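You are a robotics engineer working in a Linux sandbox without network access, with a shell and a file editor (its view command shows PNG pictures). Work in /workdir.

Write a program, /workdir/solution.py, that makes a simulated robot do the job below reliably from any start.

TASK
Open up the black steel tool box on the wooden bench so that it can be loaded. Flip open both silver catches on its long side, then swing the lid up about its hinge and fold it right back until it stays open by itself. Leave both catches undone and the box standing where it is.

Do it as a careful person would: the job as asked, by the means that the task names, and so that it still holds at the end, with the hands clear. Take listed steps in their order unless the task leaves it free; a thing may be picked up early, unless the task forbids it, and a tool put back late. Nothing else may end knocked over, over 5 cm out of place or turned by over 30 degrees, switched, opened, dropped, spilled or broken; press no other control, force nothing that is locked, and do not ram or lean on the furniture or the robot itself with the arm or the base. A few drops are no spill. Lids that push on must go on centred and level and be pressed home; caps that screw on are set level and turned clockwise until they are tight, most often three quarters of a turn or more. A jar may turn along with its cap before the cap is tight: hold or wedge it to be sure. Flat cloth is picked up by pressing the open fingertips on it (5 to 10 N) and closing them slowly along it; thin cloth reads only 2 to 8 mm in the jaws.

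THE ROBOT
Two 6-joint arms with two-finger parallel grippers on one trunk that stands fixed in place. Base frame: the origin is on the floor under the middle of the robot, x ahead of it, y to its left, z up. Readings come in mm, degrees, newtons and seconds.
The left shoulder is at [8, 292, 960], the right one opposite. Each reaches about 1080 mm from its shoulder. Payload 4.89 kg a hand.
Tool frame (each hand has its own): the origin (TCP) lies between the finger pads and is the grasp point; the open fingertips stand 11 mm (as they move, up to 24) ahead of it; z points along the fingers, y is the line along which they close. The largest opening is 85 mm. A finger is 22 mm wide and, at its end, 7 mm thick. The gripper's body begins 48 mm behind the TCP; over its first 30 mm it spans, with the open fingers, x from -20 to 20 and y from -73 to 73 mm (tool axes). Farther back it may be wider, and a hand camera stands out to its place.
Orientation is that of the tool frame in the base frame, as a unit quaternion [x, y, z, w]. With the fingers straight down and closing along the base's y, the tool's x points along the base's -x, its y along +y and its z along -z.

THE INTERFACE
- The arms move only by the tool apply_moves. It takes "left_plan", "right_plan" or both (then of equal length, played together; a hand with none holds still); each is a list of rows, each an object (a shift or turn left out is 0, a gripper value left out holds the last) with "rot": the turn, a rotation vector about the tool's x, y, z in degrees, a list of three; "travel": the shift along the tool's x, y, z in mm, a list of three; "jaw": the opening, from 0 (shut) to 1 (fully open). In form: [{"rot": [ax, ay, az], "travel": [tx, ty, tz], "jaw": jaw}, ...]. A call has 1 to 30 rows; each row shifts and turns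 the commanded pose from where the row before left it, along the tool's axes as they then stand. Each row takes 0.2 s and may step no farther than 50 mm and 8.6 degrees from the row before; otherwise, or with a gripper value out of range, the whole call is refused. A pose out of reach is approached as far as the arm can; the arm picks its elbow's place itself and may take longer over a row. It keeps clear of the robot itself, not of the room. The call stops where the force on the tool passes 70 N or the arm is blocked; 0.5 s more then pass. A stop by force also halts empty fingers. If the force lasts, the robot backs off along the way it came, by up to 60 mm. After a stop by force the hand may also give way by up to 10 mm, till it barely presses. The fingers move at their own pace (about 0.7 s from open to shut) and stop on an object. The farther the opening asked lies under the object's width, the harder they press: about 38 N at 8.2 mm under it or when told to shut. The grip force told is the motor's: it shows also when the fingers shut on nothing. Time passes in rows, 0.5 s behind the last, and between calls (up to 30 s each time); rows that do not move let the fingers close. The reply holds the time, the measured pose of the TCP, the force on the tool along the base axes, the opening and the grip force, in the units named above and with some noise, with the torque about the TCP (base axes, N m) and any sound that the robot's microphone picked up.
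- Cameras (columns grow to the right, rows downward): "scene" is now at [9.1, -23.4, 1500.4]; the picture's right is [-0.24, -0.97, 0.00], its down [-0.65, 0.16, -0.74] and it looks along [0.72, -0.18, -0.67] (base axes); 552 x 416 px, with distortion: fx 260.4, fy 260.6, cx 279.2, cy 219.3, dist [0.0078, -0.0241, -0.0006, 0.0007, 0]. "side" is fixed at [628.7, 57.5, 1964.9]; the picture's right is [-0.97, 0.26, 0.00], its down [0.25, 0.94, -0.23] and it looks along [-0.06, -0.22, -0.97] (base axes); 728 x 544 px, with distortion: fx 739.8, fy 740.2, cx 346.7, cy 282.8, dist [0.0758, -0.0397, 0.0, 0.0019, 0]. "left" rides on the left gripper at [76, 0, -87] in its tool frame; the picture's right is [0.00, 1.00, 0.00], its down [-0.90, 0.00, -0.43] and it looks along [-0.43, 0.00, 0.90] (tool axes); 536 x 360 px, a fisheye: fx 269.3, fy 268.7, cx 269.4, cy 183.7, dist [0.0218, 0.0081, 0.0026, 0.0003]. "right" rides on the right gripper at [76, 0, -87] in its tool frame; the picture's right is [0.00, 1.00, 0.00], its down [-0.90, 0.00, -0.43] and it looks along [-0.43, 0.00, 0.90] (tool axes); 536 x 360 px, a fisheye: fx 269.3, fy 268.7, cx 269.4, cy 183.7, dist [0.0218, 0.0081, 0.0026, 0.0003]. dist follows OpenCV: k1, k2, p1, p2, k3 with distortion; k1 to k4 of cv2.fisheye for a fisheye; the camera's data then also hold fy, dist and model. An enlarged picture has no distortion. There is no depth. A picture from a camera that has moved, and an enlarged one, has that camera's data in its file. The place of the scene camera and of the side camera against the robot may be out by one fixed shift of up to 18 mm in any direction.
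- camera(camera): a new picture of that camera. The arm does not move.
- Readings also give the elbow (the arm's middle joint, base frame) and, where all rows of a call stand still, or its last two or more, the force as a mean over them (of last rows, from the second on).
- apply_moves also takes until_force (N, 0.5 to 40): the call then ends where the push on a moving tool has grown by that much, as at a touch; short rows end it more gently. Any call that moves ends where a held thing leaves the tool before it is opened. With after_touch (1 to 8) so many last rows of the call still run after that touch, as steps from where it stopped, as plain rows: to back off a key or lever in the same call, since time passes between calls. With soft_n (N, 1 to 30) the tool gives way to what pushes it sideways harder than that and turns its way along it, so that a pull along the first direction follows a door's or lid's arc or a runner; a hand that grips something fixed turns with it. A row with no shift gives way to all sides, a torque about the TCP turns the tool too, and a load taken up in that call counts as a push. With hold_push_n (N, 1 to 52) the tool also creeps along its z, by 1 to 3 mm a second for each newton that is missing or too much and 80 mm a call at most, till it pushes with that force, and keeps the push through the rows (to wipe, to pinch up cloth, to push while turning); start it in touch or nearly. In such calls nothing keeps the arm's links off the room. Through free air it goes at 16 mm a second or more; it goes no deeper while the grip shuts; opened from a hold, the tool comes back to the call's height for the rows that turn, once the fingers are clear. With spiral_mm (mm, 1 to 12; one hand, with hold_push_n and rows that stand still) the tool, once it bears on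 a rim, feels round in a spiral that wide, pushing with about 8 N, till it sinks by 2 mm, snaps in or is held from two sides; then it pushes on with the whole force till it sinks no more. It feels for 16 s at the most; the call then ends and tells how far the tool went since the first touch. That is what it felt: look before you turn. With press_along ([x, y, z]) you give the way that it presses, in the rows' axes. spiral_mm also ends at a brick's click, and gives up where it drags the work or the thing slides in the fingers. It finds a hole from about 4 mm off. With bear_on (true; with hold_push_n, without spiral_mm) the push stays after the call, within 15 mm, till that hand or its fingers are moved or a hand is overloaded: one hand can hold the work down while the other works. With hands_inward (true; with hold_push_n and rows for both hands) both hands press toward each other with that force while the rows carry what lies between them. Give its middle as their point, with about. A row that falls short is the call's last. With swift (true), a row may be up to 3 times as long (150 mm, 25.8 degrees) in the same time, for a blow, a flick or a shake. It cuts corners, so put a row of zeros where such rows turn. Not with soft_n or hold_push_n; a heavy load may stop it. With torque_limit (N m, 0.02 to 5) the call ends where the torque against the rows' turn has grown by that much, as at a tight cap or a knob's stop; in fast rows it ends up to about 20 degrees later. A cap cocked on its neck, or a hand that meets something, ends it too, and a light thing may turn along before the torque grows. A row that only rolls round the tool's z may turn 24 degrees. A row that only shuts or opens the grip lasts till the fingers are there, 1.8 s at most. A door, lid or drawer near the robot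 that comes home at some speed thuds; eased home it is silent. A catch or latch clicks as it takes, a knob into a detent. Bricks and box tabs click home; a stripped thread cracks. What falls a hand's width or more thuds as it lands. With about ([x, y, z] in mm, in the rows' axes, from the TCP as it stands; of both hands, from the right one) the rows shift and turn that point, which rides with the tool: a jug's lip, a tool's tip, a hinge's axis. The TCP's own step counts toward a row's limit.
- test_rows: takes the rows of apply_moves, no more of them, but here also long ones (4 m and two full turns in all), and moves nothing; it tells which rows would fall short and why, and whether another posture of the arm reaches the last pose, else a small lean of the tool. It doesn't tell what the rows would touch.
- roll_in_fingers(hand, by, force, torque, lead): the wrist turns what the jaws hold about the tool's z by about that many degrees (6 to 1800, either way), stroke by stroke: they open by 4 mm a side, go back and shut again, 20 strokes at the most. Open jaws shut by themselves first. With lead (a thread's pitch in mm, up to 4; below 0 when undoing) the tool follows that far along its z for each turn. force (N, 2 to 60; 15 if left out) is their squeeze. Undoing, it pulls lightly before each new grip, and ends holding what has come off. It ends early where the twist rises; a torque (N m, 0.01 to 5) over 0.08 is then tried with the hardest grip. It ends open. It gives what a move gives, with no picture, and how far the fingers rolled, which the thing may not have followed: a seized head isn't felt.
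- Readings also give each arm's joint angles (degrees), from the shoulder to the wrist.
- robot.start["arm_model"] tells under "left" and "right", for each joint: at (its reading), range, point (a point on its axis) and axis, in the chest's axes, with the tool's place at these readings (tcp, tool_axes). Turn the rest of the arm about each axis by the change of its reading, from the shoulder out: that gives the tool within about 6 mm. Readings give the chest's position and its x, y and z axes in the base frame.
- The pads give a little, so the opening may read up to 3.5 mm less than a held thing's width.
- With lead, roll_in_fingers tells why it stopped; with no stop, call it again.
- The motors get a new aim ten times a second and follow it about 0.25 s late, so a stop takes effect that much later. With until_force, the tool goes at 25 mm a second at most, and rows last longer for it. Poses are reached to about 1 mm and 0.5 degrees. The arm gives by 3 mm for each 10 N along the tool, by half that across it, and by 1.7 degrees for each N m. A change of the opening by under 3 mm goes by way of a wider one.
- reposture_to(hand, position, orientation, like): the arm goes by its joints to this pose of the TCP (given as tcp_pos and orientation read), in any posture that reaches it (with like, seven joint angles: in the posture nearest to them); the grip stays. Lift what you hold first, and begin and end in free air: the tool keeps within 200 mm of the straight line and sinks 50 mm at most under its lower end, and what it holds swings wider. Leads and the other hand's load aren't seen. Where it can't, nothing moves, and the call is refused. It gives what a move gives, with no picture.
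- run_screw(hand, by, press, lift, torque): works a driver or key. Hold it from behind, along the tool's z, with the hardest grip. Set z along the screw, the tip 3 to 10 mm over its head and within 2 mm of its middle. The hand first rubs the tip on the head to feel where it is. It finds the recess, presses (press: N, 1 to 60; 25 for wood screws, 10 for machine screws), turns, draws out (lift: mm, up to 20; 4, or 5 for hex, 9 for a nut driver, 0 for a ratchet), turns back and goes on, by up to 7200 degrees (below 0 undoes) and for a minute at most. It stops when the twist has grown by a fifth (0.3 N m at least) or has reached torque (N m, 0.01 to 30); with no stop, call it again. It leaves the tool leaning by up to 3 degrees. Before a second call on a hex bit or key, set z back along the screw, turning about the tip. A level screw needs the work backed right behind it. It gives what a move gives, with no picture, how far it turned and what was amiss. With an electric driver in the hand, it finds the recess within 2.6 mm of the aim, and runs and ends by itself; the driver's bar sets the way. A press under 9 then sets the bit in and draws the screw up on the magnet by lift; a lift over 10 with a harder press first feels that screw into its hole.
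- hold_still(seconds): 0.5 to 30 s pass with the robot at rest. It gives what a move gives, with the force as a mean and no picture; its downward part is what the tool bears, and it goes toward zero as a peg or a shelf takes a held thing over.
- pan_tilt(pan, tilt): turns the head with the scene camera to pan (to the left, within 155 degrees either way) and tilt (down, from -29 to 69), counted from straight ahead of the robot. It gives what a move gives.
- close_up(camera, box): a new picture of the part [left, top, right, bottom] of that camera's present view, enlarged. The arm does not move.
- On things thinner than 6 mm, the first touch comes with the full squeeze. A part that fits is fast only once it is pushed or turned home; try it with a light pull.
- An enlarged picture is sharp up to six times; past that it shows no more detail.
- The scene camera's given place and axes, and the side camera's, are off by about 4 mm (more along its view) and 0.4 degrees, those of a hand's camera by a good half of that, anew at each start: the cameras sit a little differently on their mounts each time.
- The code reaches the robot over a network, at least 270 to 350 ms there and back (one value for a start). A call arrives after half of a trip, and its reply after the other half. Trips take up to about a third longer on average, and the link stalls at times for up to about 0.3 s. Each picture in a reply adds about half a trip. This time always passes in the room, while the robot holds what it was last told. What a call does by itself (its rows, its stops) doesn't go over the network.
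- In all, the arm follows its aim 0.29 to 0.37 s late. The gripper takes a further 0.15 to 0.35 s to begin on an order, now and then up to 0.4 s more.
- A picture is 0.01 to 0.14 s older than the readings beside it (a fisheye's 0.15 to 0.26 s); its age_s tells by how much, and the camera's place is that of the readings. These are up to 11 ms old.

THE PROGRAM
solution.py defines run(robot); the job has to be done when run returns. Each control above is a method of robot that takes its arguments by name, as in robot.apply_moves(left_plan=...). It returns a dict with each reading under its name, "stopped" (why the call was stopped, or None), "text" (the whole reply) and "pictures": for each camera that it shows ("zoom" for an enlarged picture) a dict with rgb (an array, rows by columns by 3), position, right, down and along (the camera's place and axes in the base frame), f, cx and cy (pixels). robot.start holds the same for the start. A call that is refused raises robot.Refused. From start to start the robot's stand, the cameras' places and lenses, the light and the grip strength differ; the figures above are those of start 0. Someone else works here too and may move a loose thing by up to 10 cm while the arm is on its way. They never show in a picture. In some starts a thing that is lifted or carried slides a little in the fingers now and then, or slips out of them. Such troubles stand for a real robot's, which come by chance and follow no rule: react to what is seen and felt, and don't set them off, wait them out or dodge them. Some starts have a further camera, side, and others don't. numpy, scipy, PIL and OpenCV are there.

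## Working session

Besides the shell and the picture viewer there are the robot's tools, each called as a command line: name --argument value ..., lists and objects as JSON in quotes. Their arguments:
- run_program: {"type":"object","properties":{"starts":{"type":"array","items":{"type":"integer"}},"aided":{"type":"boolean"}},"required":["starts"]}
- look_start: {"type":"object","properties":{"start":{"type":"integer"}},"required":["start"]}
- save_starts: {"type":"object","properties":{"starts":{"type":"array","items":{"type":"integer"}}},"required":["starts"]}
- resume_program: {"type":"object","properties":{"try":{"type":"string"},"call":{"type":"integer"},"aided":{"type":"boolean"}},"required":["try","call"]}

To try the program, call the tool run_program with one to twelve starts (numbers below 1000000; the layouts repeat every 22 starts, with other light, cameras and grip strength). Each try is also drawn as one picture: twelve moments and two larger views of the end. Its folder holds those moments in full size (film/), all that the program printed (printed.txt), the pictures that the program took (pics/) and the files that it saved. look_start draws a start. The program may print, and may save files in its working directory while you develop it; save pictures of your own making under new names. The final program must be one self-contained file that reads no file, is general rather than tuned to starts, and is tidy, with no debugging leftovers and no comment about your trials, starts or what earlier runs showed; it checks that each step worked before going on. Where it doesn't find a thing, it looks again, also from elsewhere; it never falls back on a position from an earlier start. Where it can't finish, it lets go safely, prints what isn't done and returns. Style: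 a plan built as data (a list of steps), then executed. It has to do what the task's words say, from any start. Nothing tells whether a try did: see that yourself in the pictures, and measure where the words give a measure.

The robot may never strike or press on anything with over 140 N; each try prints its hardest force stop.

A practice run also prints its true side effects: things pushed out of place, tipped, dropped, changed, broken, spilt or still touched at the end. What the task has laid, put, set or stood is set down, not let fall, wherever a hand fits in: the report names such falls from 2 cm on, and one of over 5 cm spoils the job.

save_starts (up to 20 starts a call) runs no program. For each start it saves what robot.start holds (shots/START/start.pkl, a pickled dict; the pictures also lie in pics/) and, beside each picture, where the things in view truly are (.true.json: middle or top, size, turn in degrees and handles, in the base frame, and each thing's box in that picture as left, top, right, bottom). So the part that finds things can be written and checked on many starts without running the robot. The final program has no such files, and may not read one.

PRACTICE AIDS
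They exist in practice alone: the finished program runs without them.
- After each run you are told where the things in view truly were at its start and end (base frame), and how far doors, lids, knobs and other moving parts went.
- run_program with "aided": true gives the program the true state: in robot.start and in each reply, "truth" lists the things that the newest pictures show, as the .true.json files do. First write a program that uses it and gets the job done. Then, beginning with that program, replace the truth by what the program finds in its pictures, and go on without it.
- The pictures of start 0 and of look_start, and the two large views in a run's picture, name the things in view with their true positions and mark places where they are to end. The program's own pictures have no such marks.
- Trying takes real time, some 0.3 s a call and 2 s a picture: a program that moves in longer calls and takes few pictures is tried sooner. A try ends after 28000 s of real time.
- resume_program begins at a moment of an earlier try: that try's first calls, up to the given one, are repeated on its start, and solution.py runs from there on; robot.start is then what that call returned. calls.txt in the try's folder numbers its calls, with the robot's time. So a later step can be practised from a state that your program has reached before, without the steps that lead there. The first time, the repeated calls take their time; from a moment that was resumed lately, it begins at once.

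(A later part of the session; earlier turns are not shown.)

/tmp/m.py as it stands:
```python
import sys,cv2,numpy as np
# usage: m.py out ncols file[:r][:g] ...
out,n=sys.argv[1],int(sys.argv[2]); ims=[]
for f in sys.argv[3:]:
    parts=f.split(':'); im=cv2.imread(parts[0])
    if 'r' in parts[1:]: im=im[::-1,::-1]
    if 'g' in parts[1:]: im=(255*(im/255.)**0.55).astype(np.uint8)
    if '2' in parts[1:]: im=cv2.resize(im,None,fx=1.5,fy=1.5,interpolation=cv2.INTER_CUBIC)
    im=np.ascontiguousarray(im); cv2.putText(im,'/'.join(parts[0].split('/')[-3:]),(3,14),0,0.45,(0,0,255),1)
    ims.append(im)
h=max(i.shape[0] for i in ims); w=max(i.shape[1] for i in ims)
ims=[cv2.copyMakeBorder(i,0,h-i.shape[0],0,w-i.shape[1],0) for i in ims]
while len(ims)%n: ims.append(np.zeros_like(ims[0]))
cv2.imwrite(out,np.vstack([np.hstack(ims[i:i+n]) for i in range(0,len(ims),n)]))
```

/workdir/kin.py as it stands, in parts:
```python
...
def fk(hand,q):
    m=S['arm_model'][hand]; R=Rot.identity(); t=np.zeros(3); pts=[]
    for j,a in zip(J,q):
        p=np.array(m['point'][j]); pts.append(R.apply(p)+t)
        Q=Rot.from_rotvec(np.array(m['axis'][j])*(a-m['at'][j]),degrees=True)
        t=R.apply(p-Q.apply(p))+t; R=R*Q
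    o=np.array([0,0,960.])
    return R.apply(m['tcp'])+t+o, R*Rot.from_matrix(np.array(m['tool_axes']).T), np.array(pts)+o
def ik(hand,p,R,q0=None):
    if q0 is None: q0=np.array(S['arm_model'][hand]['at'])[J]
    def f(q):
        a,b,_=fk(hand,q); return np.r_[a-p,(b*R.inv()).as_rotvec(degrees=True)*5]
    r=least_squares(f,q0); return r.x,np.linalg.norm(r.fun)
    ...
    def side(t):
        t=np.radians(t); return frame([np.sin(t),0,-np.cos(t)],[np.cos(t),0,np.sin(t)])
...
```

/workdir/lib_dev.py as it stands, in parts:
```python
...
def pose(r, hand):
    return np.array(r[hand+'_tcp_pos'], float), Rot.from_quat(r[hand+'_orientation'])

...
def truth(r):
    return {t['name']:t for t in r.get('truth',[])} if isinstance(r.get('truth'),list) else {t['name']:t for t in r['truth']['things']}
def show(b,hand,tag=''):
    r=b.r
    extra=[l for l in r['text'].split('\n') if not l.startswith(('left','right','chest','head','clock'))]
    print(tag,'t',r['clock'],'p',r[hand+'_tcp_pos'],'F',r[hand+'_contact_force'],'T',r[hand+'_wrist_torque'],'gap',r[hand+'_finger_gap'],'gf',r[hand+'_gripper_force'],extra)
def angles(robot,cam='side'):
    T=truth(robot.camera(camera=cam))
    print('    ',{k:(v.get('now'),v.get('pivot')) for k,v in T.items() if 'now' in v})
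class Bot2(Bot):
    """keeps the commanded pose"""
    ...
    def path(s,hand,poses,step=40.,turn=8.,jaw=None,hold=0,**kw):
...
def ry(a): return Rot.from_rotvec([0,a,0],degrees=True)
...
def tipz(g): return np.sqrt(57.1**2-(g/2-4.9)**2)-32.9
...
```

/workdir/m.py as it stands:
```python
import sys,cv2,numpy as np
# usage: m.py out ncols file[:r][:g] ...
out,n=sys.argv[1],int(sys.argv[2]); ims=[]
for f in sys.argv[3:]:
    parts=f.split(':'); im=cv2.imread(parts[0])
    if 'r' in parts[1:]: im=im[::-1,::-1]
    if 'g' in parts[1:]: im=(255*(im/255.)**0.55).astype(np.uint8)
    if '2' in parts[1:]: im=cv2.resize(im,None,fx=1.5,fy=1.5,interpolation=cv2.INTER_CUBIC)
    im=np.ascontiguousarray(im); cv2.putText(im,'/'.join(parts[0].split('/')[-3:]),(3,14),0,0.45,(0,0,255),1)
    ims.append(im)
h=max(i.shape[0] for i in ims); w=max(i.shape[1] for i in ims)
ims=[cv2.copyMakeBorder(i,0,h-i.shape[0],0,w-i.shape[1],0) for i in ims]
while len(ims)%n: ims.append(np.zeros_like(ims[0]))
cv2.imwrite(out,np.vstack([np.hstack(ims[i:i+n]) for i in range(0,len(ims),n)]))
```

resume_program --try "005_start0" --call 36 --aided true

```text
start 0: the program ran to its end; ended at 118 s after 53 calls; force stops 0; side effects: none; picture: runs/006_start0/film.png
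truly, at the start (base frame, mm): left tool box catch middle [640.0, 60.0, 973.0], turned to 0.2 degrees (shut 0.0, open 100.0); right tool box catch middle [640.0, -160.0, 973.0], turned to 0.2 degrees (shut 0.0, open 100.0); tool box lid middle [748.0, -50.0, 1009.0], turned to -0.0 degrees (shut 0.0, open 105.0)
truly, at the end (base frame, mm): left tool box catch middle [641.0, 61.0, 931.0], turned to 100.0 degrees (shut 0.0, open 100.0); right tool box catch middle [641.0, -159.0, 931.0], turned to 100.0 degrees (shut 0.0, open 100.0); tool box lid middle [938.0, -49.0, 1064.0], turned to 105.0 degrees (shut 0.0, open 105.0); tool box middle [771.0, -49.0, 911.0], turned -90.0 degrees; spare feed rail middle [1000.0, 80.0, 861.0], turned -90.0 degrees; wire brush middle [1085.0, 80.0, 870.0], turned -90.0 degrees; cleaning sponge middle [1085.0, -170.0, 866.0]; oil can middle [1200.0, -10.0, 943.0], turned -90.0 degrees; degreaser spray trigger middle [1190.0, 216.0, 1075.0], turned to -0.0 degrees (shut 0.0, open 20.0); degreaser spray middle [1190.0, 180.0, 985.0], turned -90.0 degrees; ink pad middle [1100.0, -310.0, 856.0], turned -90.0 degrees; cross screwdriver middle [870.0, 260.0, 865.0], turned 2.0 degrees; test report card middle [900.0, -365.0, 850.0], turned -90.0 degrees
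truly, parts that move: left tool box catch turns from 0 (shut) to 100 (open) degrees: 0.2 at the start, 0.1 to 100 on the way, 100 at the end; right tool box catch turns from 0 (shut) to 100 (open) degrees: 0.2 at the start, 0 to 100 on the way, 100 at the end; tool box lid turns from 0 (shut) to 105 (open) degrees: -0 at the start, -0 to 105 on the way, 105 at the end; degreaser spray trigger turns from 0 (shut) to 20 (open) degrees: -0 at the start, -0 to -0 on the way, -0 at the end
 942.0]), 'right tool box catch': (100.0, [670.0, -159.0, 942.0]), 'tool box lid': (87.2, [876.0, -49.0, 973.0]), 'degreaser spray trigger': (-0.0, [1190.0, 212.0, 1098.0])}
a=85 [34. 37. 44.] t 101.2 p [865.1, -49.8, 1178.8] F [0.6, 0.0, 0.3] T [-0.04, -0.01, 0.04] gap 54.9 gf 0.4 []
     {'left tool box catch': (100.0, [671.0, 61.0, 942.0]), 'right tool box catch': (100.0, [670.0, -159.0, 942.0]), 'tool box lid': (92.4, [876.0, -49.0, 973.0]), 'degreaser spray trigger': (-0.0, [1190.0, 212.0, 1098.0])}
a=90 [33. 39. 45.] t 103.7 p [883.8, -50.1, 1178.0] F [1.4, 1.2, 0.9] T [0.02, -0.05, 0.0] gap 55.0 gf 1.4 []
     {'left tool box catch': (100.0, [671.0, 61.0, 942.0]), 'right tool box catch': (100.0, [670.0, -159.0, 942.0]), 'tool box lid': (97.7, [876.0, -49.0, 973.0]), 'degreaser spray trigger': (-0.0, [1190.0, 212.0, 1098.0])}
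a=95 [31. 41. 45.] t 106.2 p [903.0, -50.3, 1174.6] F [1.8, -0.4, 0.6] T [-0.02, 0.0, 0.04] gap 54.8 gf 0.5 []
     {'left tool box catch': (100.0, [670.0, 61.0, 942.0]), 'right tool box catch': (100.0, [670.0, -159.0, 942.0]), 'tool box lid': (103.2, [876.0, -49.0, 973.0]), 'degreaser spray trigger': (-0.0, [1190.0, 212.0, 1098.0])}
a=100 [29. 42. 46.] t 108.8 p [920.1, -49.2, 1169.4] F [-0.3, 0.1, 0.3] T [0.03, 0.02, 0.01] gap 54.8 gf 0.0 []
     {'left tool box catch': (100.0, [670.0, 61.0, 942.0]), 'right tool box catch': (100.0, [670.0, -159.0, 942.0]), 'tool box lid': (105.0, [876.0, -49.0, 973.0]), 'degreaser spray trigger': (-0.0, [1190.0, 212.0, 1098.0])}
a=103 [28. 43. 46.] t 111.1 p [931.7, -49.9, 1166.9] F [0.6, 0.8, 0.5] T [-0.03, 0.02, -0.01] gap 54.8 gf 0.0 []
     {'left tool box catch': (100.0, [670.0, 61.0, 942.0]), 'right tool box catch': (100.0, [670.0, -159.0, 942.0]), 'tool box lid': (105.0, [876.0, -49.0, 973.0]), 'degreaser spray trigger': (-0.0, [1190.0, 212.0, 1098.0])}
open t 113.5 p [931.7, -49.9, 1167.0] F [0.3, -0.5, 0.0] T [0.04, 0.01, -0.01] gap 70.9 gf 0.1 []
     {'left tool box catch': (100.0, [670.0, 61.0, 942.0]), 'right tool box catch': (100.0, [670.0, -159.0, 942.0]), 'tool box lid': (105.0, [876.0, -49.0, 973.0]), 'degreaser spray trigger': (-0.0, [1190.0, 212.0, 1098.0])}
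open t 116.7 p [931.7, -49.9, 1167.0] F [0.0, 0.5, -0.3] T [-0.03, 0.01, 0.0] gap 70.9 gf 0.1 []
     {'left tool box catch': (100.0, [670.0, 61.0, 942.0]), 'right tool box catch': (100.0, [670.0, -159.0, 942.0]), 'tool box lid': (105.0, [876.0, -49.0, 973.0]), 'degreaser spray trigger': (-0.0, [1190.0, 212.0, 1098.0])}
```

```bash
cd /workdir; cat runs/006_start0/printed.txt | sed "s/tool box //g; s/{'left catch.*'lid'/lid/" | cut -c1-220; P=runs/006_start0/pics; python3 m.py v/a.png 3 $(ls $P/*right.png | tail -7 | sed 's/$/:g/') $(ls $P/*scene.png | tail -2)
```

```text
[ 635.89963992  -50.         1001.59380393] (np.float64(39.26467366724546), np.float64(-3.108083516884193), np.float64(10.078459001704744))
front t 56.5 p [569.4, -50.7, 1027.8] F [-0.1, 0.8, -0.2] T [-0.04, 0.01, -0.03] gap 54.9 gf 0.0 []
near t 58.9 p [625.1, -52.0, 1004.6] F [0.5, -0.2, -0.3] T [0.0, -0.02, 0.01] gap 54.9 gf 0.0 []
STOPPED stopped in row 20 (right hand): the force on the tool changed by as much as was asked; the commanded pose now lies on the row's line, as far along as the tool got
touch t 63.7 p [640.3, -50.7, 999.6] F [0.3, -0.4, 1.4] T [-0.03, -0.04, 0.0] gap 54.9 gf 0.4 ["stopped in row 20 (right hand): the force on the tool changed by as much as was asked; the commanded pose now lies on the ro
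     lid: (-0.0, [851.0, -50.0, 973.0])}
back t 65.6 p [636.1, -50.8, 1001.5] F [0.9, -0.7, -0.9] T [0.04, 0.01, 0.02] gap 54.9 gf 0.1 []
a=0 [39. -3. 10.] t 67.7 p [638.0, -50.2, 1006.7] F [-0.2, -0.9, -0.6] T [0.02, 0.0, 0.01] gap 54.9 gf 0.0 []
     lid: (-0.0, [851.0, -50.0, 973.0])}
a=2 [39. -2. 11.] t 69.8 p [639.3, -50.1, 1012.7] F [-1.9, 1.1, -3.2] T [0.06, 0.05, -0.01] gap 55.1 gf 2.2 []
     lid: (1.5, [851.0, -50.0, 973.0])}
a=5 [41.  0. 13.] t 72.2 p [642.0, -50.6, 1021.9] F [-1.6, 1.0, -2.3] T [-0.03, 0.02, 0.0] gap 55.1 gf 2.0 []
     lid: (4.2, [851.0, -50.0, 973.0])}
a=10 [42.  4. 17.] t 74.7 p [648.2, -50.0, 1038.6] F [-6.4, -0.5, -1.8] T [0.03, 0.22, -0.06] gap 55.5 gf 2.8 []
     lid: (8.9, [853.0, -50.0, 973.0])}
a=20 [43.  9. 22.] t 78.0 p [662.2, -50.0, 1070.3] F [-5.8, -1.0, -0.2] T [-0.02, 0.15, -0.02] gap 55.5 gf 2.2 []
     lid: (17.6, [858.0, -50.0, 973.0])}
a=30 [43. 14. 26.] t 81.0 p [684.3, -49.3, 1100.8] F [-5.7, 0.7, 0.1] T [-0.02, 0.19, -0.02] gap 55.0 gf 2.4 []
     lid: (26.5, [866.0, -50.0, 973.0])}
a=40 [43. 19. 31.] t 83.9 p [710.3, -49.5, 1126.7] F [-5.3, -0.6, 2.5] T [-0.04, 0.21, 0.01] gap 55.0 gf 2.1 []
     lid: (34.9, [874.0, -49.0, 973.0])}
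a=50 [42. 24. 34.] t 86.8 p [739.3, -49.6, 1147.8] F [-4.5, 1.3, 2.8] T [0.0, 0.1, 0.02] gap 56.0 gf 1.5 []
     lid: (46.6, [876.0, -49.0, 973.0])}
a=60 [40. 28. 37.] t 90.2 p [773.5, -49.7, 1163.3] F [-2.1, -0.7, 2.2] T [-0.07, 0.07, -0.01] gap 57.0 gf 0.3 []
     lid: (58.5, [876.0, -49.0, 973.0])}
a=70 [38. 32. 40.] t 93.1 p [808.6, -49.3, 1174.3] F [0.0, 0.8, 3.0] T [0.06, 0.02, -0.04] gap 57.1 gf 0.2 []
     lid: (69.1, [876.0, -49.0, 973.0])}
a=75 [37. 34. 42.] t 95.6 p [828.3, -49.6, 1176.6] F [1.0, -0.4, -0.1] T [-0.02, 0.01, 0.0] gap 54.9 gf 0.4 []
     lid: (82.3, [876.0, -49.0, 973.0])}
a=80 [36. 36. 43.] t 98.2 p [846.8, -49.4, 1178.0] F [1.0, 0.0, 1.1] T [-0.02, -0.05, 0.07] gap 54.9 gf 0.9 []
     lid: (87.2, [876.0, -49.0, 973.0]), 'degreaser spray trigger': (-0.0, [1190.0, 212.0, 1098.0])}
a=85 [34. 37. 44.] t 101.2 p [865.1, -49.8, 1178.8] F [0.6, 0.0, 0.3] T [-0.04, -0.01, 0.04] gap 54.9 gf 0.4 []
     lid: (92.4, [876.0, -49.0, 973.0]), 'degreaser spray trigger': (-0.0, [1190.0, 212.0, 1098.0])}
a=90 [33. 39. 45.] t 103.7 p [883.8, -50.1, 1178.0] F [1.4, 1.2, 0.9] T [0.02, -0.05, 0.0] gap 55.0 gf 1.4 []
     lid: (97.7, [876.0, -49.0, 973.0]), 'degreaser spray trigger': (-0.0, [1190.0, 212.0, 1098.0])}
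a=95 [31. 41. 45.] t 106.2 p [903.0, -50.3, 1174.6] F [1.8, -0.4, 0.6] T [-0.02, 0.0, 0.04] gap 54.8 gf 0.5 []
     lid: (103.2, [876.0, -49.0, 973.0]), 'degreaser spray trigger': (-0.0, [1190.0, 212.0, 1098.0])}
a=100 [29. 42. 46.] t 108.8 p [920.1, -49.2, 1169.4] F [-0.3, 0.1, 0.3] T [0.03, 0.02, 0.01] gap 54.8 gf 0.0 []
     lid: (105.0, [876.0, -49.0, 973.0]), 'degreaser spray trigger': (-0.0, [1190.0, 212.0, 1098.0])}
a=103 [28. 43. 46.] t 111.1 p [931.7, -49.9, 1166.9] F [0.6, 0.8, 0.5] T [-0.03, 0.02, -0.01] gap 54.8 gf 0.0 []
     lid: (105.0, [876.0, -49.0, 973.0]), 'degreaser spray trigger': (-0.0, [1190.0, 212.0, 1098.0])}
open t 113.5 p [931.7, -49.9, 1167.0] F [0.3, -0.5, 0.0] T [0.04, 0.01, -0.01] gap 70.9 gf 0.1 []
     lid: (105.0, [876.0, -49.0, 973.0]), 'degreaser spray trigger': (-0.0, [1190.0, 212.0, 1098.0])}
open t 116.7 p [931.7, -49.9, 1167.0] F [0.0, 0.5, -0.3] T [-0.03, 0.01, 0.0] gap 70.9 gf 0.1 []
     lid: (105.0, [876.0, -49.0, 973.0]), 'degreaser spray trigger': (-0.0, [1190.0, 212.0, 1098.0])}
```

View /workdir/v/a.png

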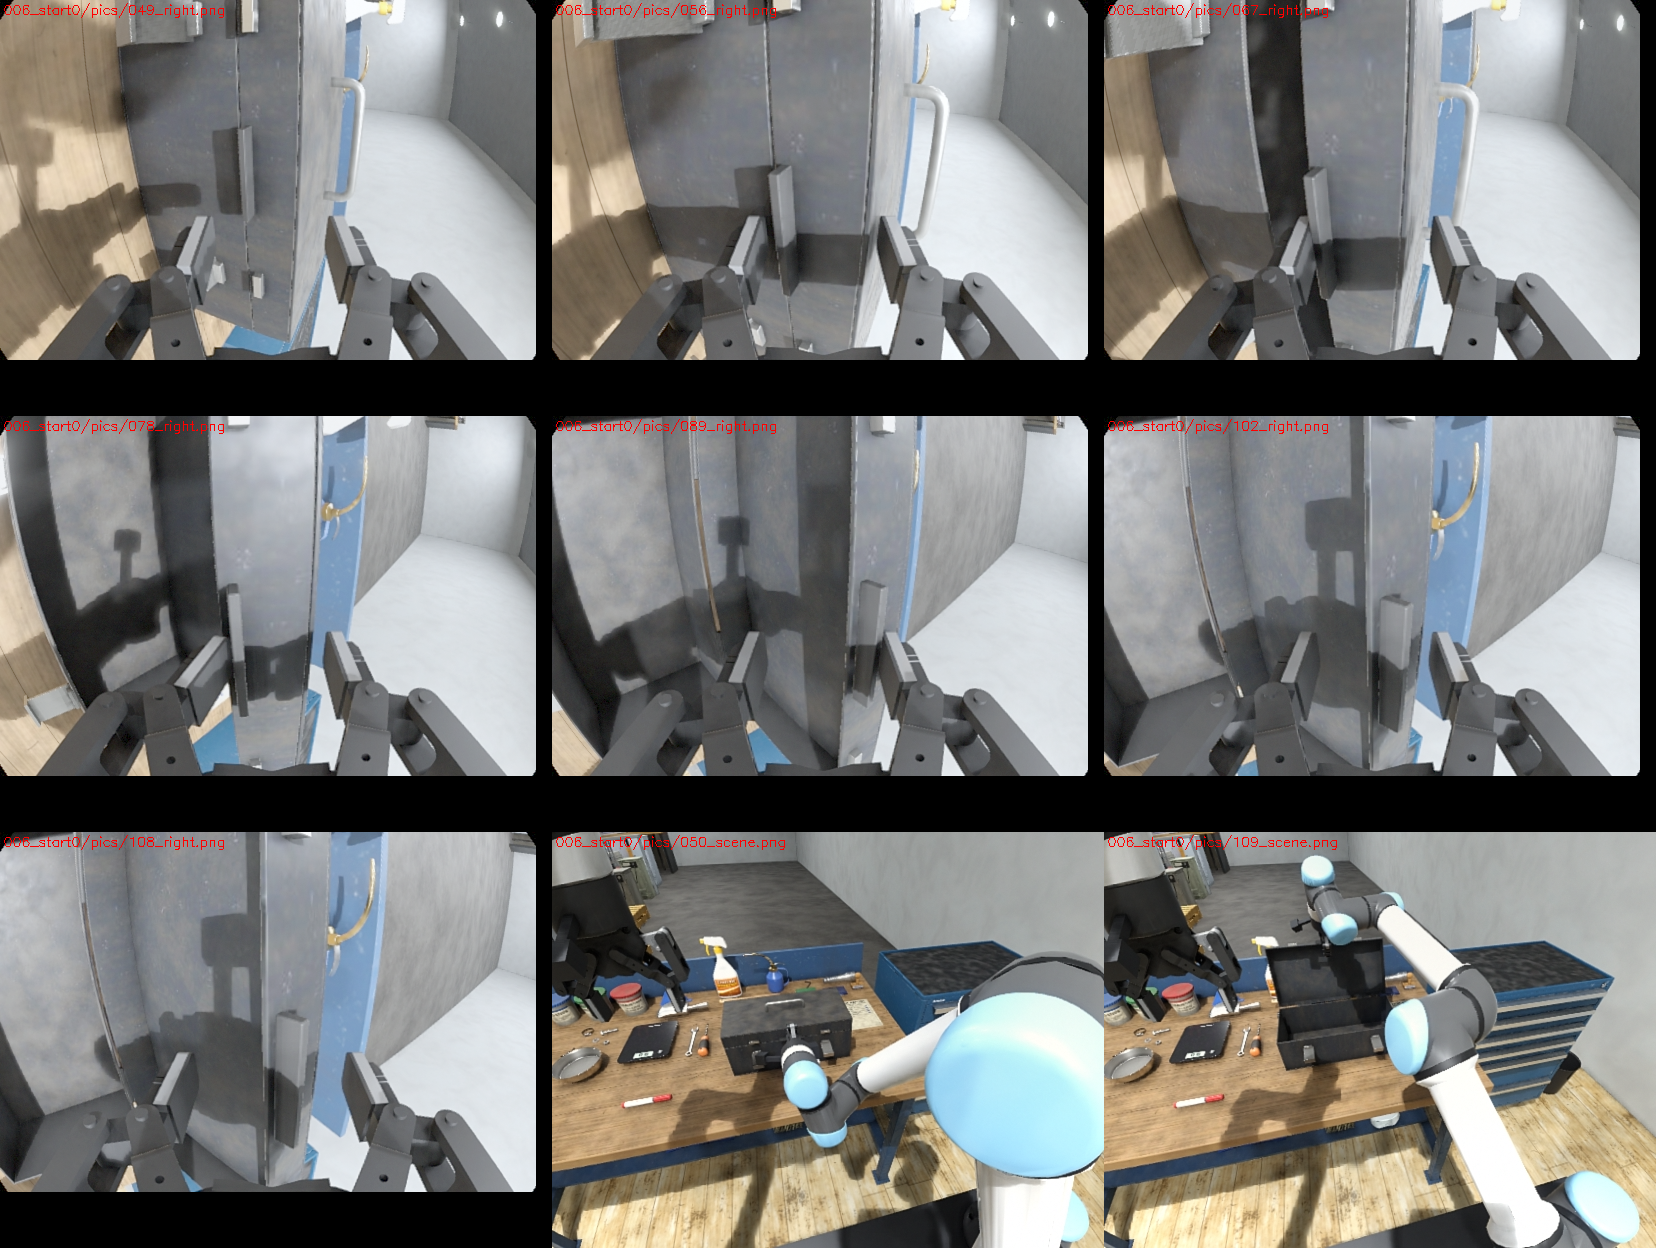

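```bash
cd /workdir; cat > /tmp/k.py <<'E'
import sys; sys.path.insert(0,'/workdir')
from kin import *; from lib_dev import *
np.set_printoptions(precision=0,suppress=True)
def margin(p,R):
    q=np.array([10,40,50,100,90,100.]); 
    for dx in range(-100,200,5):
        q2,e=ik('right',p+[dx,0,0],R,q)
        if e>0.5 or q2[2]<8: return dx-5
        q=q2
    return 200
H=np.array([852,-50,973.])
for th,phis in [(80,(90,100,110)),(85,(90,100,110,115)),(90,(90,100,110,120)),(105,(120,130,135,140,150,160))]:
    for phi in phis:
        R=side(phi-th); z=R.apply([0,0,1]); y=R.apply([0,1,0])
        p=H+ry(th).apply([-204,0,7])-24*z-(12*y if th>100 else 0)
        print(th,phi,p,margin(p,R))
for t in (70,75,78,80):
    R=side(t); z=R.apply([0,0,1]); p=H+[-204,0,7]-24*z
    for d in ([0,0,0],[-50,50,0],[-150,50,0],[-50,-100,0]):
        q,e=ik('right',p+d,R,np.array([30,33,114,213,120,100.])); print(t,d,q,fk('right',q)[2][3])
E
python3 /tmp/k.py
```

```text
80 90 [ 819.  -50. 1199.] -30
80 100 [ 815.  -50. 1198.] 30
80 110 [ 811.  -50. 1196.] 90
85 90 [ 839.  -50. 1201.] -80
85 100 [ 835.  -50. 1200.] -20
85 110 [ 831.  -50. 1199.] 40
85 115 [ 829.  -50. 1198.] 70
90 90 [ 859.  -50. 1201.] -105
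90 100 [ 855.  -50. 1201.] -65
90 110 [ 851.  -50. 1200.] -5
90 120 [ 847.  -50. 1198.] 50
105 120 [ 894.  -50. 1188.] -70
105 130 [ 891.  -50. 1185.] -10
105 135 [ 889.  -50. 1183.] 20
105 140 [ 888.  -50. 1181.] 45
105 150 [ 886.  -50. 1177.] 90
105 160 [ 885.  -50. 1172.] 125
70 [0, 0, 0] [ 32.  34. 114. 215. 120. 102.] [ 432. -179.  979.]
70 [-50, 50, 0] [ 40.  34. 114. 212. 127. 106.] [ 397. -125.  981.]
70 [-150, 50, 0] [ 49.  29. 123. 213. 135. 111.] [ 312. -120.  983.]
70 [-50, -100, 0] [ 23.  26. 132. 226. 112.  98.] [ 364. -281.  978.]
75 [0, 0, 0] [ 33.  38. 114. 224. 121.  99.] [ 434. -173.  953.]
75 [-50, 50, 0] [ 41.  38. 113. 221. 129. 103.] [ 399. -118.  955.]
75 [-150, 50, 0] [ 50.  34. 122. 223. 137. 107.] [ 313. -111.  956.]
75 [-50, -100, 0] [ 24.  31. 131. 236. 113.  96.] [ 366. -278.  953.]
78 [0, 0, 0] [ 33.  40. 113. 229. 122.  98.] [ 436. -170.  938.]
78 [-50, 50, 0] [ 41.  40. 112. 226. 130. 100.] [ 401. -114.  939.]
78 [-150, 50, 0] [ 50.  37. 121. 229. 138. 104.] [ 315. -106.  940.]
78 [-50, -100, 0] [ 24.  33. 131. 241. 113.  95.] [ 369. -275.  938.]
80 [0, 0, 0] [ 33.  41. 112. 232. 122.  96.] [ 438. -168.  928.]
80 [-50, 50, 0] [ 41.  42. 111. 230. 130.  99.] [ 403. -111.  929.]
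80 [-150, 50, 0] [ 50.  38. 120. 233. 139. 102.] [ 317. -102.  930.]
80 [-50, -100, 0] [ 24.  35. 130. 245. 114.  94.] [ 371. -274.  928.]
```

```bash
cd /workdir; cat > /tmp/k.py <<'E'
import sys; sys.path.insert(0,'/workdir')
from kin import *; from lib_dev import *
np.set_printoptions(precision=0,suppress=True)
def margin(p,R):
    q=np.array([10,40,50,100,90,100.]); 
    for dx in range(-150,250,10):
        q2,e=ik('right',p+[dx,0,0],R,q)
        if e>0.5 or q2[2]<8: return dx-10
        q=q2
    return 250,
H=np.array([852,-50,973.])
def ori(t,psi): return side(t)*Rot.from_rotvec([0,psi,0],degrees=True)
for psi in (0,20,30,45):
  print('psi',psi,ori(90,psi).apply([0,0,1])*100)
  for th,phis in [(85,(90,100,110)),(105,(110,120,130,140,150))]:
    o=[]
    for phi in phis:
        R=ori(phi-th,psi); z=R.apply([0,0,1]); y=R.apply([0,1,0]); x=R.apply([1,0,0])
        p=H+ry(th).apply([-204,-15,7])-24*z-(12*y if th>100 else 0)+(11*x if psi else 0)
        o.append((phi,margin(p,R)))
    print(th,o)
  for t in (75,80):
    R=ori(t,psi); z=R.apply([0,0,1]); p=H+[-204,-15,7]-24*z
    for d in ([0,0,0],[-50,50,0],[-150,-50,0]):
        q,e=ik('right',p+d,R,np.array([30,33,114,213,120,100.])); print(t,d,q,fk('right',q)[2][3])
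E
python3 /tmp/k.py
```

```text
psi 0 [100.   0.   0.]
85 [(90, -70), (100, -10), (110, 50)]
105 [(110, -130), (120, -60), (130, 0), (140, 50), (150, 90)]
75 [0, 0, 0] [ 31.  37. 116. 225. 120.  99.] [ 431. -189.  953.]
75 [-50, 50, 0] [ 39.  37. 115. 223. 128. 102.] [ 397. -134.  954.]
75 [-150, -50, 0] [ 37.  28. 138. 237. 126. 101.] [ 292. -236.  954.]
80 [0, 0, 0] [ 31.  41. 114. 233. 121.  96.] [ 435. -184.  928.]
80 [-50, 50, 0] [ 40.  41. 113. 231. 129.  98.] [ 400. -127.  929.]
80 [-150, -50, 0] [ 38.  34. 136. 247. 127.  98.] [ 296. -229.  929.]
psi 20 [94. 34.  0.]
85 [(90, -30), (100, 30), (110, 80)]
105 [(110, -80), (120, -20), (130, 30), (140, 80), (150, 120)]
75 [0, 0, 0] [ 19.  35. 123. 234.  89.  95.] [ 426. -284.  948.]
75 [-50, 50, 0] [ 29.  34. 124. 234.  98.  97.] [ 396. -229.  948.]
75 [-150, -50, 0] [ 20.  27. 147. 250.  89.  95.] [ 277. -334.  948.]
80 [0, 0, 0] [ 20.  38. 122. 241.  89.  93.] [ 429. -281.  925.]
80 [-50, 50, 0] [ 29.  38. 123. 241.  98.  95.] [ 399. -225.  925.]
80 [-150, -50, 0] [ 20.  33. 146. 260.  90.  93.] [ 281. -331.  925.]
psi 30 [87. 50. -0.]
85 [(90, 0), (100, 50), (110, 100)]
105 [(110, -50), (120, 0), (130, 50), (140, 90), (150, 130)]
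75 [0, 0, 0] [ 13.  35. 124. 236.  73.  94.] [ 431. -327.  942.]
75 [-50, 50, 0] [ 22.  34. 126. 237.  81.  96.] [ 402. -274.  942.]
75 [-150, -50, 0] [ 10.  28. 149. 254.  69.  93.] [ 273. -377.  942.]
80 [0, 0, 0] [ 13.  38. 123. 243.  73.  92.] [ 435. -325.  921.]
80 [-50, 50, 0] [ 22.  38. 125. 244.  82.  94.] [ 405. -271.  921.]
80 [-150, -50, 0] [ 10.  34. 148. 263.  70.  92.] [ 277. -376.  921.]
psi 45 [71. 71.  0.]
85 [(90, 30), (100, 80), (110, 110)]
105 [(110, -20), (120, 20), (130, 60), (140, 90), (150, 120)]
75 [0, 0, 0] [  5.  37. 122. 236.  49.  92.] [ 452. -382.  932.]
75 [-50, 50, 0] [ 13.  36. 126. 239.  57.  94.] [ 423. -332.  931.]
75 [-150, -50, 0] [ -4.  31. 149. 254.  41.  88.] [ 280. -428.  933.]
80 [0, 0, 0] [  5.  40. 121. 242.  50.  91.] [ 457. -381.  914.]
80 [-50, 50, 0] [ 13.  39. 125. 245.  58.  93.] [ 426. -330.  914.]
80 [-150, -50, 0] [ -4.  36. 148. 262.  41.  89.] [ 285. -429.  914.]
```

```bash
cd /workdir; cat >> lib_dev.py <<'E'
PSI=25
def lip_pose(hinge,th,phi,G,d,upper=False,off=(0,0)):
    R0=side(phi-th); z=R0.apply([0,0,1]); y=R0.apply([0,1,0])
    R=R0*Rot.from_rotvec([0,PSI,0],degrees=True)
    lead=tipz(G)*np.cos(np.radians(PSI))+11*np.sin(np.radians(PSI))
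    W=lambda u,w: hinge+ry(th).apply([-u,-15,w])
    if upper: p=W(214,8.5)+d*z-G/2*y
    elif phi<90: p=W(214,5.5)+d*z+G/2*y
    else: p=W(214-d,5.5)+G/2*y
    return p-lead*z+off[0]*z+off[1]*y,R
E
cat lib_dev.py > solution.py; cat >> solution.py <<'E'

def run(robot):
    b=Bot2(robot); h='right'
    T=truth(robot.camera(camera='side'))
    hinge=np.array(T['tool box lid']['pivot'])
    G=22; phi=76
    z=side(phi).apply([0,0,1]); y=side(phi).apply([0,1,0]); X=np.array([1.,0,0]); Z=np.array([0,0,1.])
    lead=tipz(G)*np.cos(np.radians(PSI))+11*np.sin(np.radians(PSI))
    p,R=lip_pose(hinge,0,phi,G,0,off=(0,-10))
    b.path(h,[(p-70*X+30*Z,R),(p-15*X,R)],jaw=G/85,hold=2); show(b,h,'front')
    robot.camera(camera=h); robot.camera(camera='scene')
    b.path(h,[(p,R)],hold=1); show(b,h,'near')
    b.path(h,[(p+14*X,R)],step=1,until_force=2.5); show(b,h,'touch'); angles(robot)
    q=pose(b.r,h)[0]; g=b.r[h+'_finger_gap']; print('outer corner',q+lead*z+(g/2+7)*y)
    b.r=robot.hold_still(seconds=0.6); show(b,h,'still')
    b.path(h,[(q-3*X,R)],hold=2); show(b,h,'back'); robot.camera(camera=h)
    b.path(h,[(q-3*X-20*Z,R)],step=1,until_force=2.5); show(b,h,'touch z'); angles(robot)
    q=pose(b.r,h)[0]; g=b.r[h+'_finger_gap']; print('upper tip',q+lead*z+(g/2)*y)
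    b.r=robot.hold_still(seconds=0.6); show(b,h,'still')
    b.path(h,[(q+5*Z,R)],hold=1)
    G=9
    p,R=lip_pose(hinge,0,phi,G,7,off=(0,-2))
    b.path(h,[(p,R)],jaw=G/85,hold=3); show(b,h,'caged'); robot.camera(camera=h)
    for a,phi,d in [(3,77,7),(8,80,7),(15,85,7),(25,90,7),(40,90,7),(50,90,7),(58,92,8.5),(65,94,9.5),(70,96,9.5),(75,97,9.5),(79,99,9.5),(83,100,9.5)]:
        b.path(h,[lip_pose(hinge,a,phi,G,d)],hold=3,step=8); show(b,h,f'a={a}'); angles(robot); print(b.r[h+'_joint angles'])
        if a in (25,83): robot.camera(camera=h)
    for a,phi,G in [(85,101,15),(86,102,21),(87,104,28),(90,110,28),(95,120,28),(100,130,28),(103,136,28),(106,140,28)]:
        b.path(h,[lip_pose(hinge,a,phi,G,8.5,True)],hold=3,step=8,jaw=G/85); show(b,h,f'a={a}'); angles(robot); print(b.r[h+'_joint angles'])
        if a in (87,100,106): robot.camera(camera=h)
    p,R=b.cmd[h]; z=side(140-106).apply([0,0,1])
    b.path(h,[(p-60*z,R)],step=15); angles(robot)
    robot.camera(camera=h); robot.camera(camera='scene')
E
```

```text
(no output)
```

resume_program --try "005_start0" --call 36 --aided true

```text
start 0: the program ran to its end; ended at 131 s after 65 calls; force stops 0; side effects: none; picture: runs/007_start0/film.png
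truly, at the start (base frame, mm): left tool box catch middle [640.0, 60.0, 973.0], turned to 0.2 degrees (shut 0.0, open 100.0); right tool box catch middle [640.0, -160.0, 973.0], turned to 0.2 degrees (shut 0.0, open 100.0); tool box lid middle [748.0, -50.0, 1009.0], turned to -0.0 degrees (shut 0.0, open 105.0)
truly, at the end (base frame, mm): left tool box catch middle [616.0, 60.0, 931.0], turned to 100.0 degrees (shut 0.0, open 100.0); right tool box catch middle [616.0, -160.0, 931.0], turned to 100.0 degrees (shut 0.0, open 100.0); tool box lid middle [912.0, -50.0, 1064.0], turned to 105.0 degrees (shut 0.0, open 105.0); tool box middle [746.0, -50.0, 911.0], turned -90.0 degrees; spare feed rail middle [1000.0, 80.0, 861.0], turned -90.0 degrees; wire brush middle [1085.0, 80.0, 870.0], turned -90.0 degrees; cleaning sponge middle [1085.0, -170.0, 866.0]
truly, parts that move: left tool box catch turns from 0 (shut) to 100 (open) degrees: 0.2 at the start, 0.2 to 100 on the way, 100 at the end; right tool box catch turns from 0 (shut) to 100 (open) degrees: 0.2 at the start, 0.2 to 100 on the way, 100 at the end; tool box lid turns from 0 (shut) to 105 (open) degrees: -0 at the start, -0 to 105 on the way, 105 at the end; degreaser spray trigger turns from 0 (shut) to 20 (open) degrees: -0 at the start, -0 to -0 on the way, -0 at the end
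] F [0.7, 0.9, -0.2] T [-0.02, -0.02, -0.02] gap 21.1 gf 0.5 []
     {'left tool box catch': (100.0, [645.0, 60.0, 942.0]), 'right tool box catch': (100.0, [645.0, -160.0, 942.0]), 'tool box lid': (86.2, [851.0, -50.0, 973.0])}
[9.3, 39.1, 0.0, 37.5, 96.1, 67.7, 99.2]
a=87 t 113.5 p [831.4, -65.4, 1200.1] F [0.1, 0.0, 0.7] T [0.06, -0.01, -0.03] gap 27.9 gf 0.1 []
     {'left tool box catch': (100.0, [645.0, 60.0, 942.0]), 'right tool box catch': (100.0, [645.0, -160.0, 942.0]), 'tool box lid': (87.1, [851.0, -50.0, 973.0])}
[9.2, 38.1, 0.0, 40.1, 98.9, 67.6, 99.2]
a=90 t 116.2 p [841.0, -65.2, 1198.4] F [1.2, -0.2, 1.5] T [0.0, -0.05, 0.0] gap 27.9 gf 0.5 []
     {'left tool box catch': (100.0, [645.0, 60.0, 942.0]), 'right tool box catch': (100.0, [645.0, -160.0, 942.0]), 'tool box lid': (89.8, [851.0, -50.0, 973.0])}
[9.3, 38.0, 0.0, 41.6, 102.9, 68.1, 99.1]
a=95 t 118.7 p [859.8, -64.6, 1194.9] F [0.7, 0.0, 0.2] T [0.01, 0.0, 0.01] gap 27.9 gf 0.7 []
     {'left tool box catch': (100.0, [645.0, 60.0, 942.0]), 'right tool box catch': (100.0, [645.0, -160.0, 942.0]), 'tool box lid': (95.1, [851.0, -50.0, 973.0]), 'degreaser spray trigger': (-0.0, [1190.0, 212.0, 1098.0])}
[9.3, 38.4, 0.0, 43.8, 110.4, 68.8, 98.8]
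a=100 t 121.3 p [877.3, -64.2, 1191.3] F [1.8, -1.0, -0.6] T [-0.01, -0.03, -0.01] gap 27.9 gf 1.3 []
     {'left tool box catch': (100.0, [645.0, 60.0, 942.0]), 'right tool box catch': (100.0, [645.0, -160.0, 942.0]), 'tool box lid': (100.3, [851.0, -50.0, 973.0]), 'degreaser spray trigger': (-0.0, [1190.0, 212.0, 1098.0])}
[9.3, 38.7, 0.0, 46.3, 118.3, 69.6, 98.4]
a=103 t 124.0 p [887.4, -64.1, 1187.4] F [1.9, 1.1, 1.9] T [0.05, -0.09, 0.02] gap 28.7 gf 1.6 []
     {'left tool box catch': (100.0, [645.0, 60.0, 942.0]), 'right tool box catch': (100.0, [645.0, -160.0, 942.0]), 'tool box lid': (103.3, [851.0, -50.0, 973.0]), 'degreaser spray trigger': (-0.0, [1190.0, 212.0, 1098.0])}
[9.3, 39.0, 0.0, 47.8, 123.1, 69.8, 98.1]
a=106 t 126.4 p [897.7, -64.8, 1183.1] F [0.4, -0.3, 0.2] T [-0.01, -0.01, 0.0] gap 28.0 gf 0.2 []
     {'left tool box catch': (100.0, [645.0, 60.0, 942.0]), 'right tool box catch': (100.0, [645.0, -160.0, 942.0]), 'tool box lid': (105.0, [851.0, -50.0, 973.0]), 'degreaser spray trigger': (-0.0, [1190.0, 212.0, 1098.0])}
[9.2, 40.5, 0.0, 46.4, 123.7, 69.9, 97.9]
     {'left tool box catch': (100.0, [645.0, 60.0, 942.0]), 'right tool box catch': (100.0, [645.0, -160.0, 942.0]), 'tool box lid': (105.0, [851.0, -50.0, 973.0])}
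```

```bash
cd /workdir; cat runs/007_start0/printed.txt | sed "s/tool box //g; s/{'left catch.*'lid'/lid/" | grep -v '^\[' | cut -c1-150; P=runs/007_start0/pics; python3 m.py v/a.png 3 $(ls $P/*right.png | tail -9 | sed 's/$/:g/') $(ls $P/*scene.png | tail -2)
```

```text
front t 56.7 p [595.7, -65.3, 986.0] F [0.5, 0.1, -0.6] T [-0.03, 0.0, 0.02] gap 21.3 gf 0.1 []
near t 58.9 p [609.9, -65.2, 986.4] F [-0.2, -0.3, 0.1] T [-0.02, 0.01, -0.01] gap 21.3 gf 0.0 []
STOPPED stopped in row 13 (right hand): the force on the tool changed by as much as was asked; the commanded pose now lies on the row's line, as far a
touch t 62.3 p [619.6, -64.7, 985.2] F [-1.3, 0.1, -0.5] T [-0.02, -0.01, -0.01] gap 21.3 gf 0.1 ["stopped in row 13 (right hand): the force on the to
     lid: (-0.0, [851.0, -50.0, 973.0])}
outer corner [649.37443374 -64.7        995.96673046]
still t 64.1 p [619.6, -64.7, 985.2] F [-1.7, -0.2, -0.4] T [-0.03, -0.04, 0.0] gap 21.3 gf 0.0 []
back t 65.6 p [617.3, -65.5, 985.5] F [0.1, 0.5, 0.0] T [0.01, -0.01, -0.01] gap 21.3 gf 0.1 []
STOPPED stopped in row 11 (right hand): the force on the tool changed by as much as was asked; the commanded pose now lies on the row's line, as far a
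touch z t 69.0 p [616.7, -65.3, 978.3] F [-1.1, 0.3, 1.7] T [0.02, -0.04, -0.01] gap 22.3 gf 0.9 ["stopped in row 11 (right hand): the force on the to
     lid: (-0.0, [851.0, -50.0, 973.0])}
upper tip [644.90194142 -65.3        982.75980824]
still t 70.8 p [616.7, -65.3, 978.3] F [0.3, 0.0, 0.7] T [0.01, -0.03, -0.03] gap 22.3 gf 0.7 []
caged t 73.8 p [619.2, -66.0, 985.9] F [0.3, -1.5, -0.1] T [0.0, 0.0, -0.01] gap 10.0 gf 0.1 []
a=3 t 76.1 p [620.1, -65.5, 998.0] F [-1.8, -1.7, -2.9] T [-0.1, 0.09, 0.02] gap 9.8 gf 1.0 []
     lid: (2.7, [851.0, -50.0, 973.0])}
a=8 t 78.6 p [623.3, -65.7, 1018.5] F [-1.1, -0.1, -2.5] T [-0.01, 0.04, 0.02] gap 9.8 gf 1.4 []
     lid: (8.0, [851.0, -50.0, 973.0])}
a=15 t 81.3 p [629.6, -64.5, 1043.8] F [-0.9, 0.5, -2.4] T [-0.04, 0.1, 0.01] gap 9.8 gf 1.2 []
     lid: (14.9, [851.0, -50.0, 973.0])}
a=25 t 84.3 p [645.4, -64.7, 1080.2] F [-0.8, 1.4, -2.6] T [-0.02, 0.05, 0.02] gap 9.8 gf 1.3 []
     lid: (25.1, [851.0, -50.0, 973.0])}
a=40 t 88.3 p [679.1, -66.2, 1130.3] F [-0.4, 0.7, -1.5] T [-0.06, 0.06, 0.0] gap 9.8 gf 0.5 []
     lid: (40.0, [851.0, -50.0, 973.0])}
a=50 t 91.4 p [709.0, -64.6, 1158.4] F [0.3, 0.1, -0.3] T [0.02, 0.03, -0.05] gap 9.8 gf 0.3 []
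     lid: (50.2, [851.0, -50.0, 973.0])}
a=58 t 94.2 p [735.8, -65.0, 1174.9] F [-0.7, 0.1, -0.6] T [0.0, 0.0, 0.01] gap 9.8 gf 0.5 []
     lid: (58.1, [851.0, -50.0, 973.0])}
a=65 t 96.9 p [761.3, -65.1, 1186.4] F [0.4, 0.2, 0.0] T [-0.04, 0.02, 0.0] gap 9.8 gf 0.3 []
     lid: (65.2, [851.0, -50.0, 973.0])}
a=70 t 99.4 p [779.7, -65.4, 1192.7] F [-0.7, 0.2, -0.5] T [0.0, 0.01, -0.02] gap 9.8 gf 0.0 []
     lid: (70.3, [851.0, -50.0, 973.0])}
a=75 t 101.9 p [798.2, -65.8, 1199.1] F [0.2, 0.2, 0.1] T [-0.01, -0.01, -0.01] gap 9.8 gf 0.3 []
     lid: (76.2, [851.0, -50.0, 973.0])}
a=79 t 104.3 p [812.5, -65.4, 1201.6] F [0.5, -0.2, 0.0] T [0.0, 0.01, -0.01] gap 9.8 gf 0.2 []
     lid: (80.0, [851.0, -50.0, 973.0])}
a=83 t 106.6 p [829.7, -65.4, 1203.7] F [1.0, 0.2, 1.0] T [-0.02, 0.02, -0.02] gap 9.8 gf 0.3 []
     lid: (84.3, [851.0, -50.0, 973.0])}
a=85 t 109.2 p [830.3, -65.2, 1202.4] F [0.6, -0.5, 0.1] T [0.03, -0.03, 0.01] gap 14.9 gf 0.1 []
     lid: (85.0, [851.0, -50.0, 973.0])}
a=86 t 111.3 p [831.5, -65.4, 1202.3] F [0.7, 0.9, -0.2] T [-0.02, -0.02, -0.02] gap 21.1 gf 0.5 []
     lid: (86.2, [851.0, -50.0, 973.0])}
a=87 t 113.5 p [831.4, -65.4, 1200.1] F [0.1, 0.0, 0.7] T [0.06, -0.01, -0.03] gap 27.9 gf 0.1 []
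     lid: (87.1, [851.0, -50.0, 973.0])}
a=90 t 116.2 p [841.0, -65.2, 1198.4] F [1.2, -0.2, 1.5] T [0.0, -0.05, 0.0] gap 27.9 gf 0.5 []
     lid: (89.8, [851.0, -50.0, 973.0])}
a=95 t 118.7 p [859.8, -64.6, 1194.9] F [0.7, 0.0, 0.2] T [0.01, 0.0, 0.01] gap 27.9 gf 0.7 []
     lid: (95.1, [851.0, -50.0, 973.0]), 'degreaser spray trigger': (-0.0, [1190.0, 212.0, 1098.0])}
a=100 t 121.3 p [877.3, -64.2, 1191.3] F [1.8, -1.0, -0.6] T [-0.01, -0.03, -0.01] gap 27.9 gf 1.3 []
     lid: (100.3, [851.0, -50.0, 973.0]), 'degreaser spray trigger': (-0.0, [1190.0, 212.0, 1098.0])}
a=103 t 124.0 p [887.4, -64.1, 1187.4] F [1.9, 1.1, 1.9] T [0.05, -0.09, 0.02] gap 28.7 gf 1.6 []
     lid: (103.3, [851.0, -50.0, 973.0]), 'degreaser spray trigger': (-0.0, [1190.0, 212.0, 1098.0])}
a=106 t 126.4 p [897.7, -64.8, 1183.1] F [0.4, -0.3, 0.2] T [-0.01, -0.01, 0.0] gap 28.0 gf 0.2 []
     lid: (105.0, [851.0, -50.0, 973.0]), 'degreaser spray trigger': (-0.0, [1190.0, 212.0, 1098.0])}
     lid: (105.0, [851.0, -50.0, 973.0])}
```

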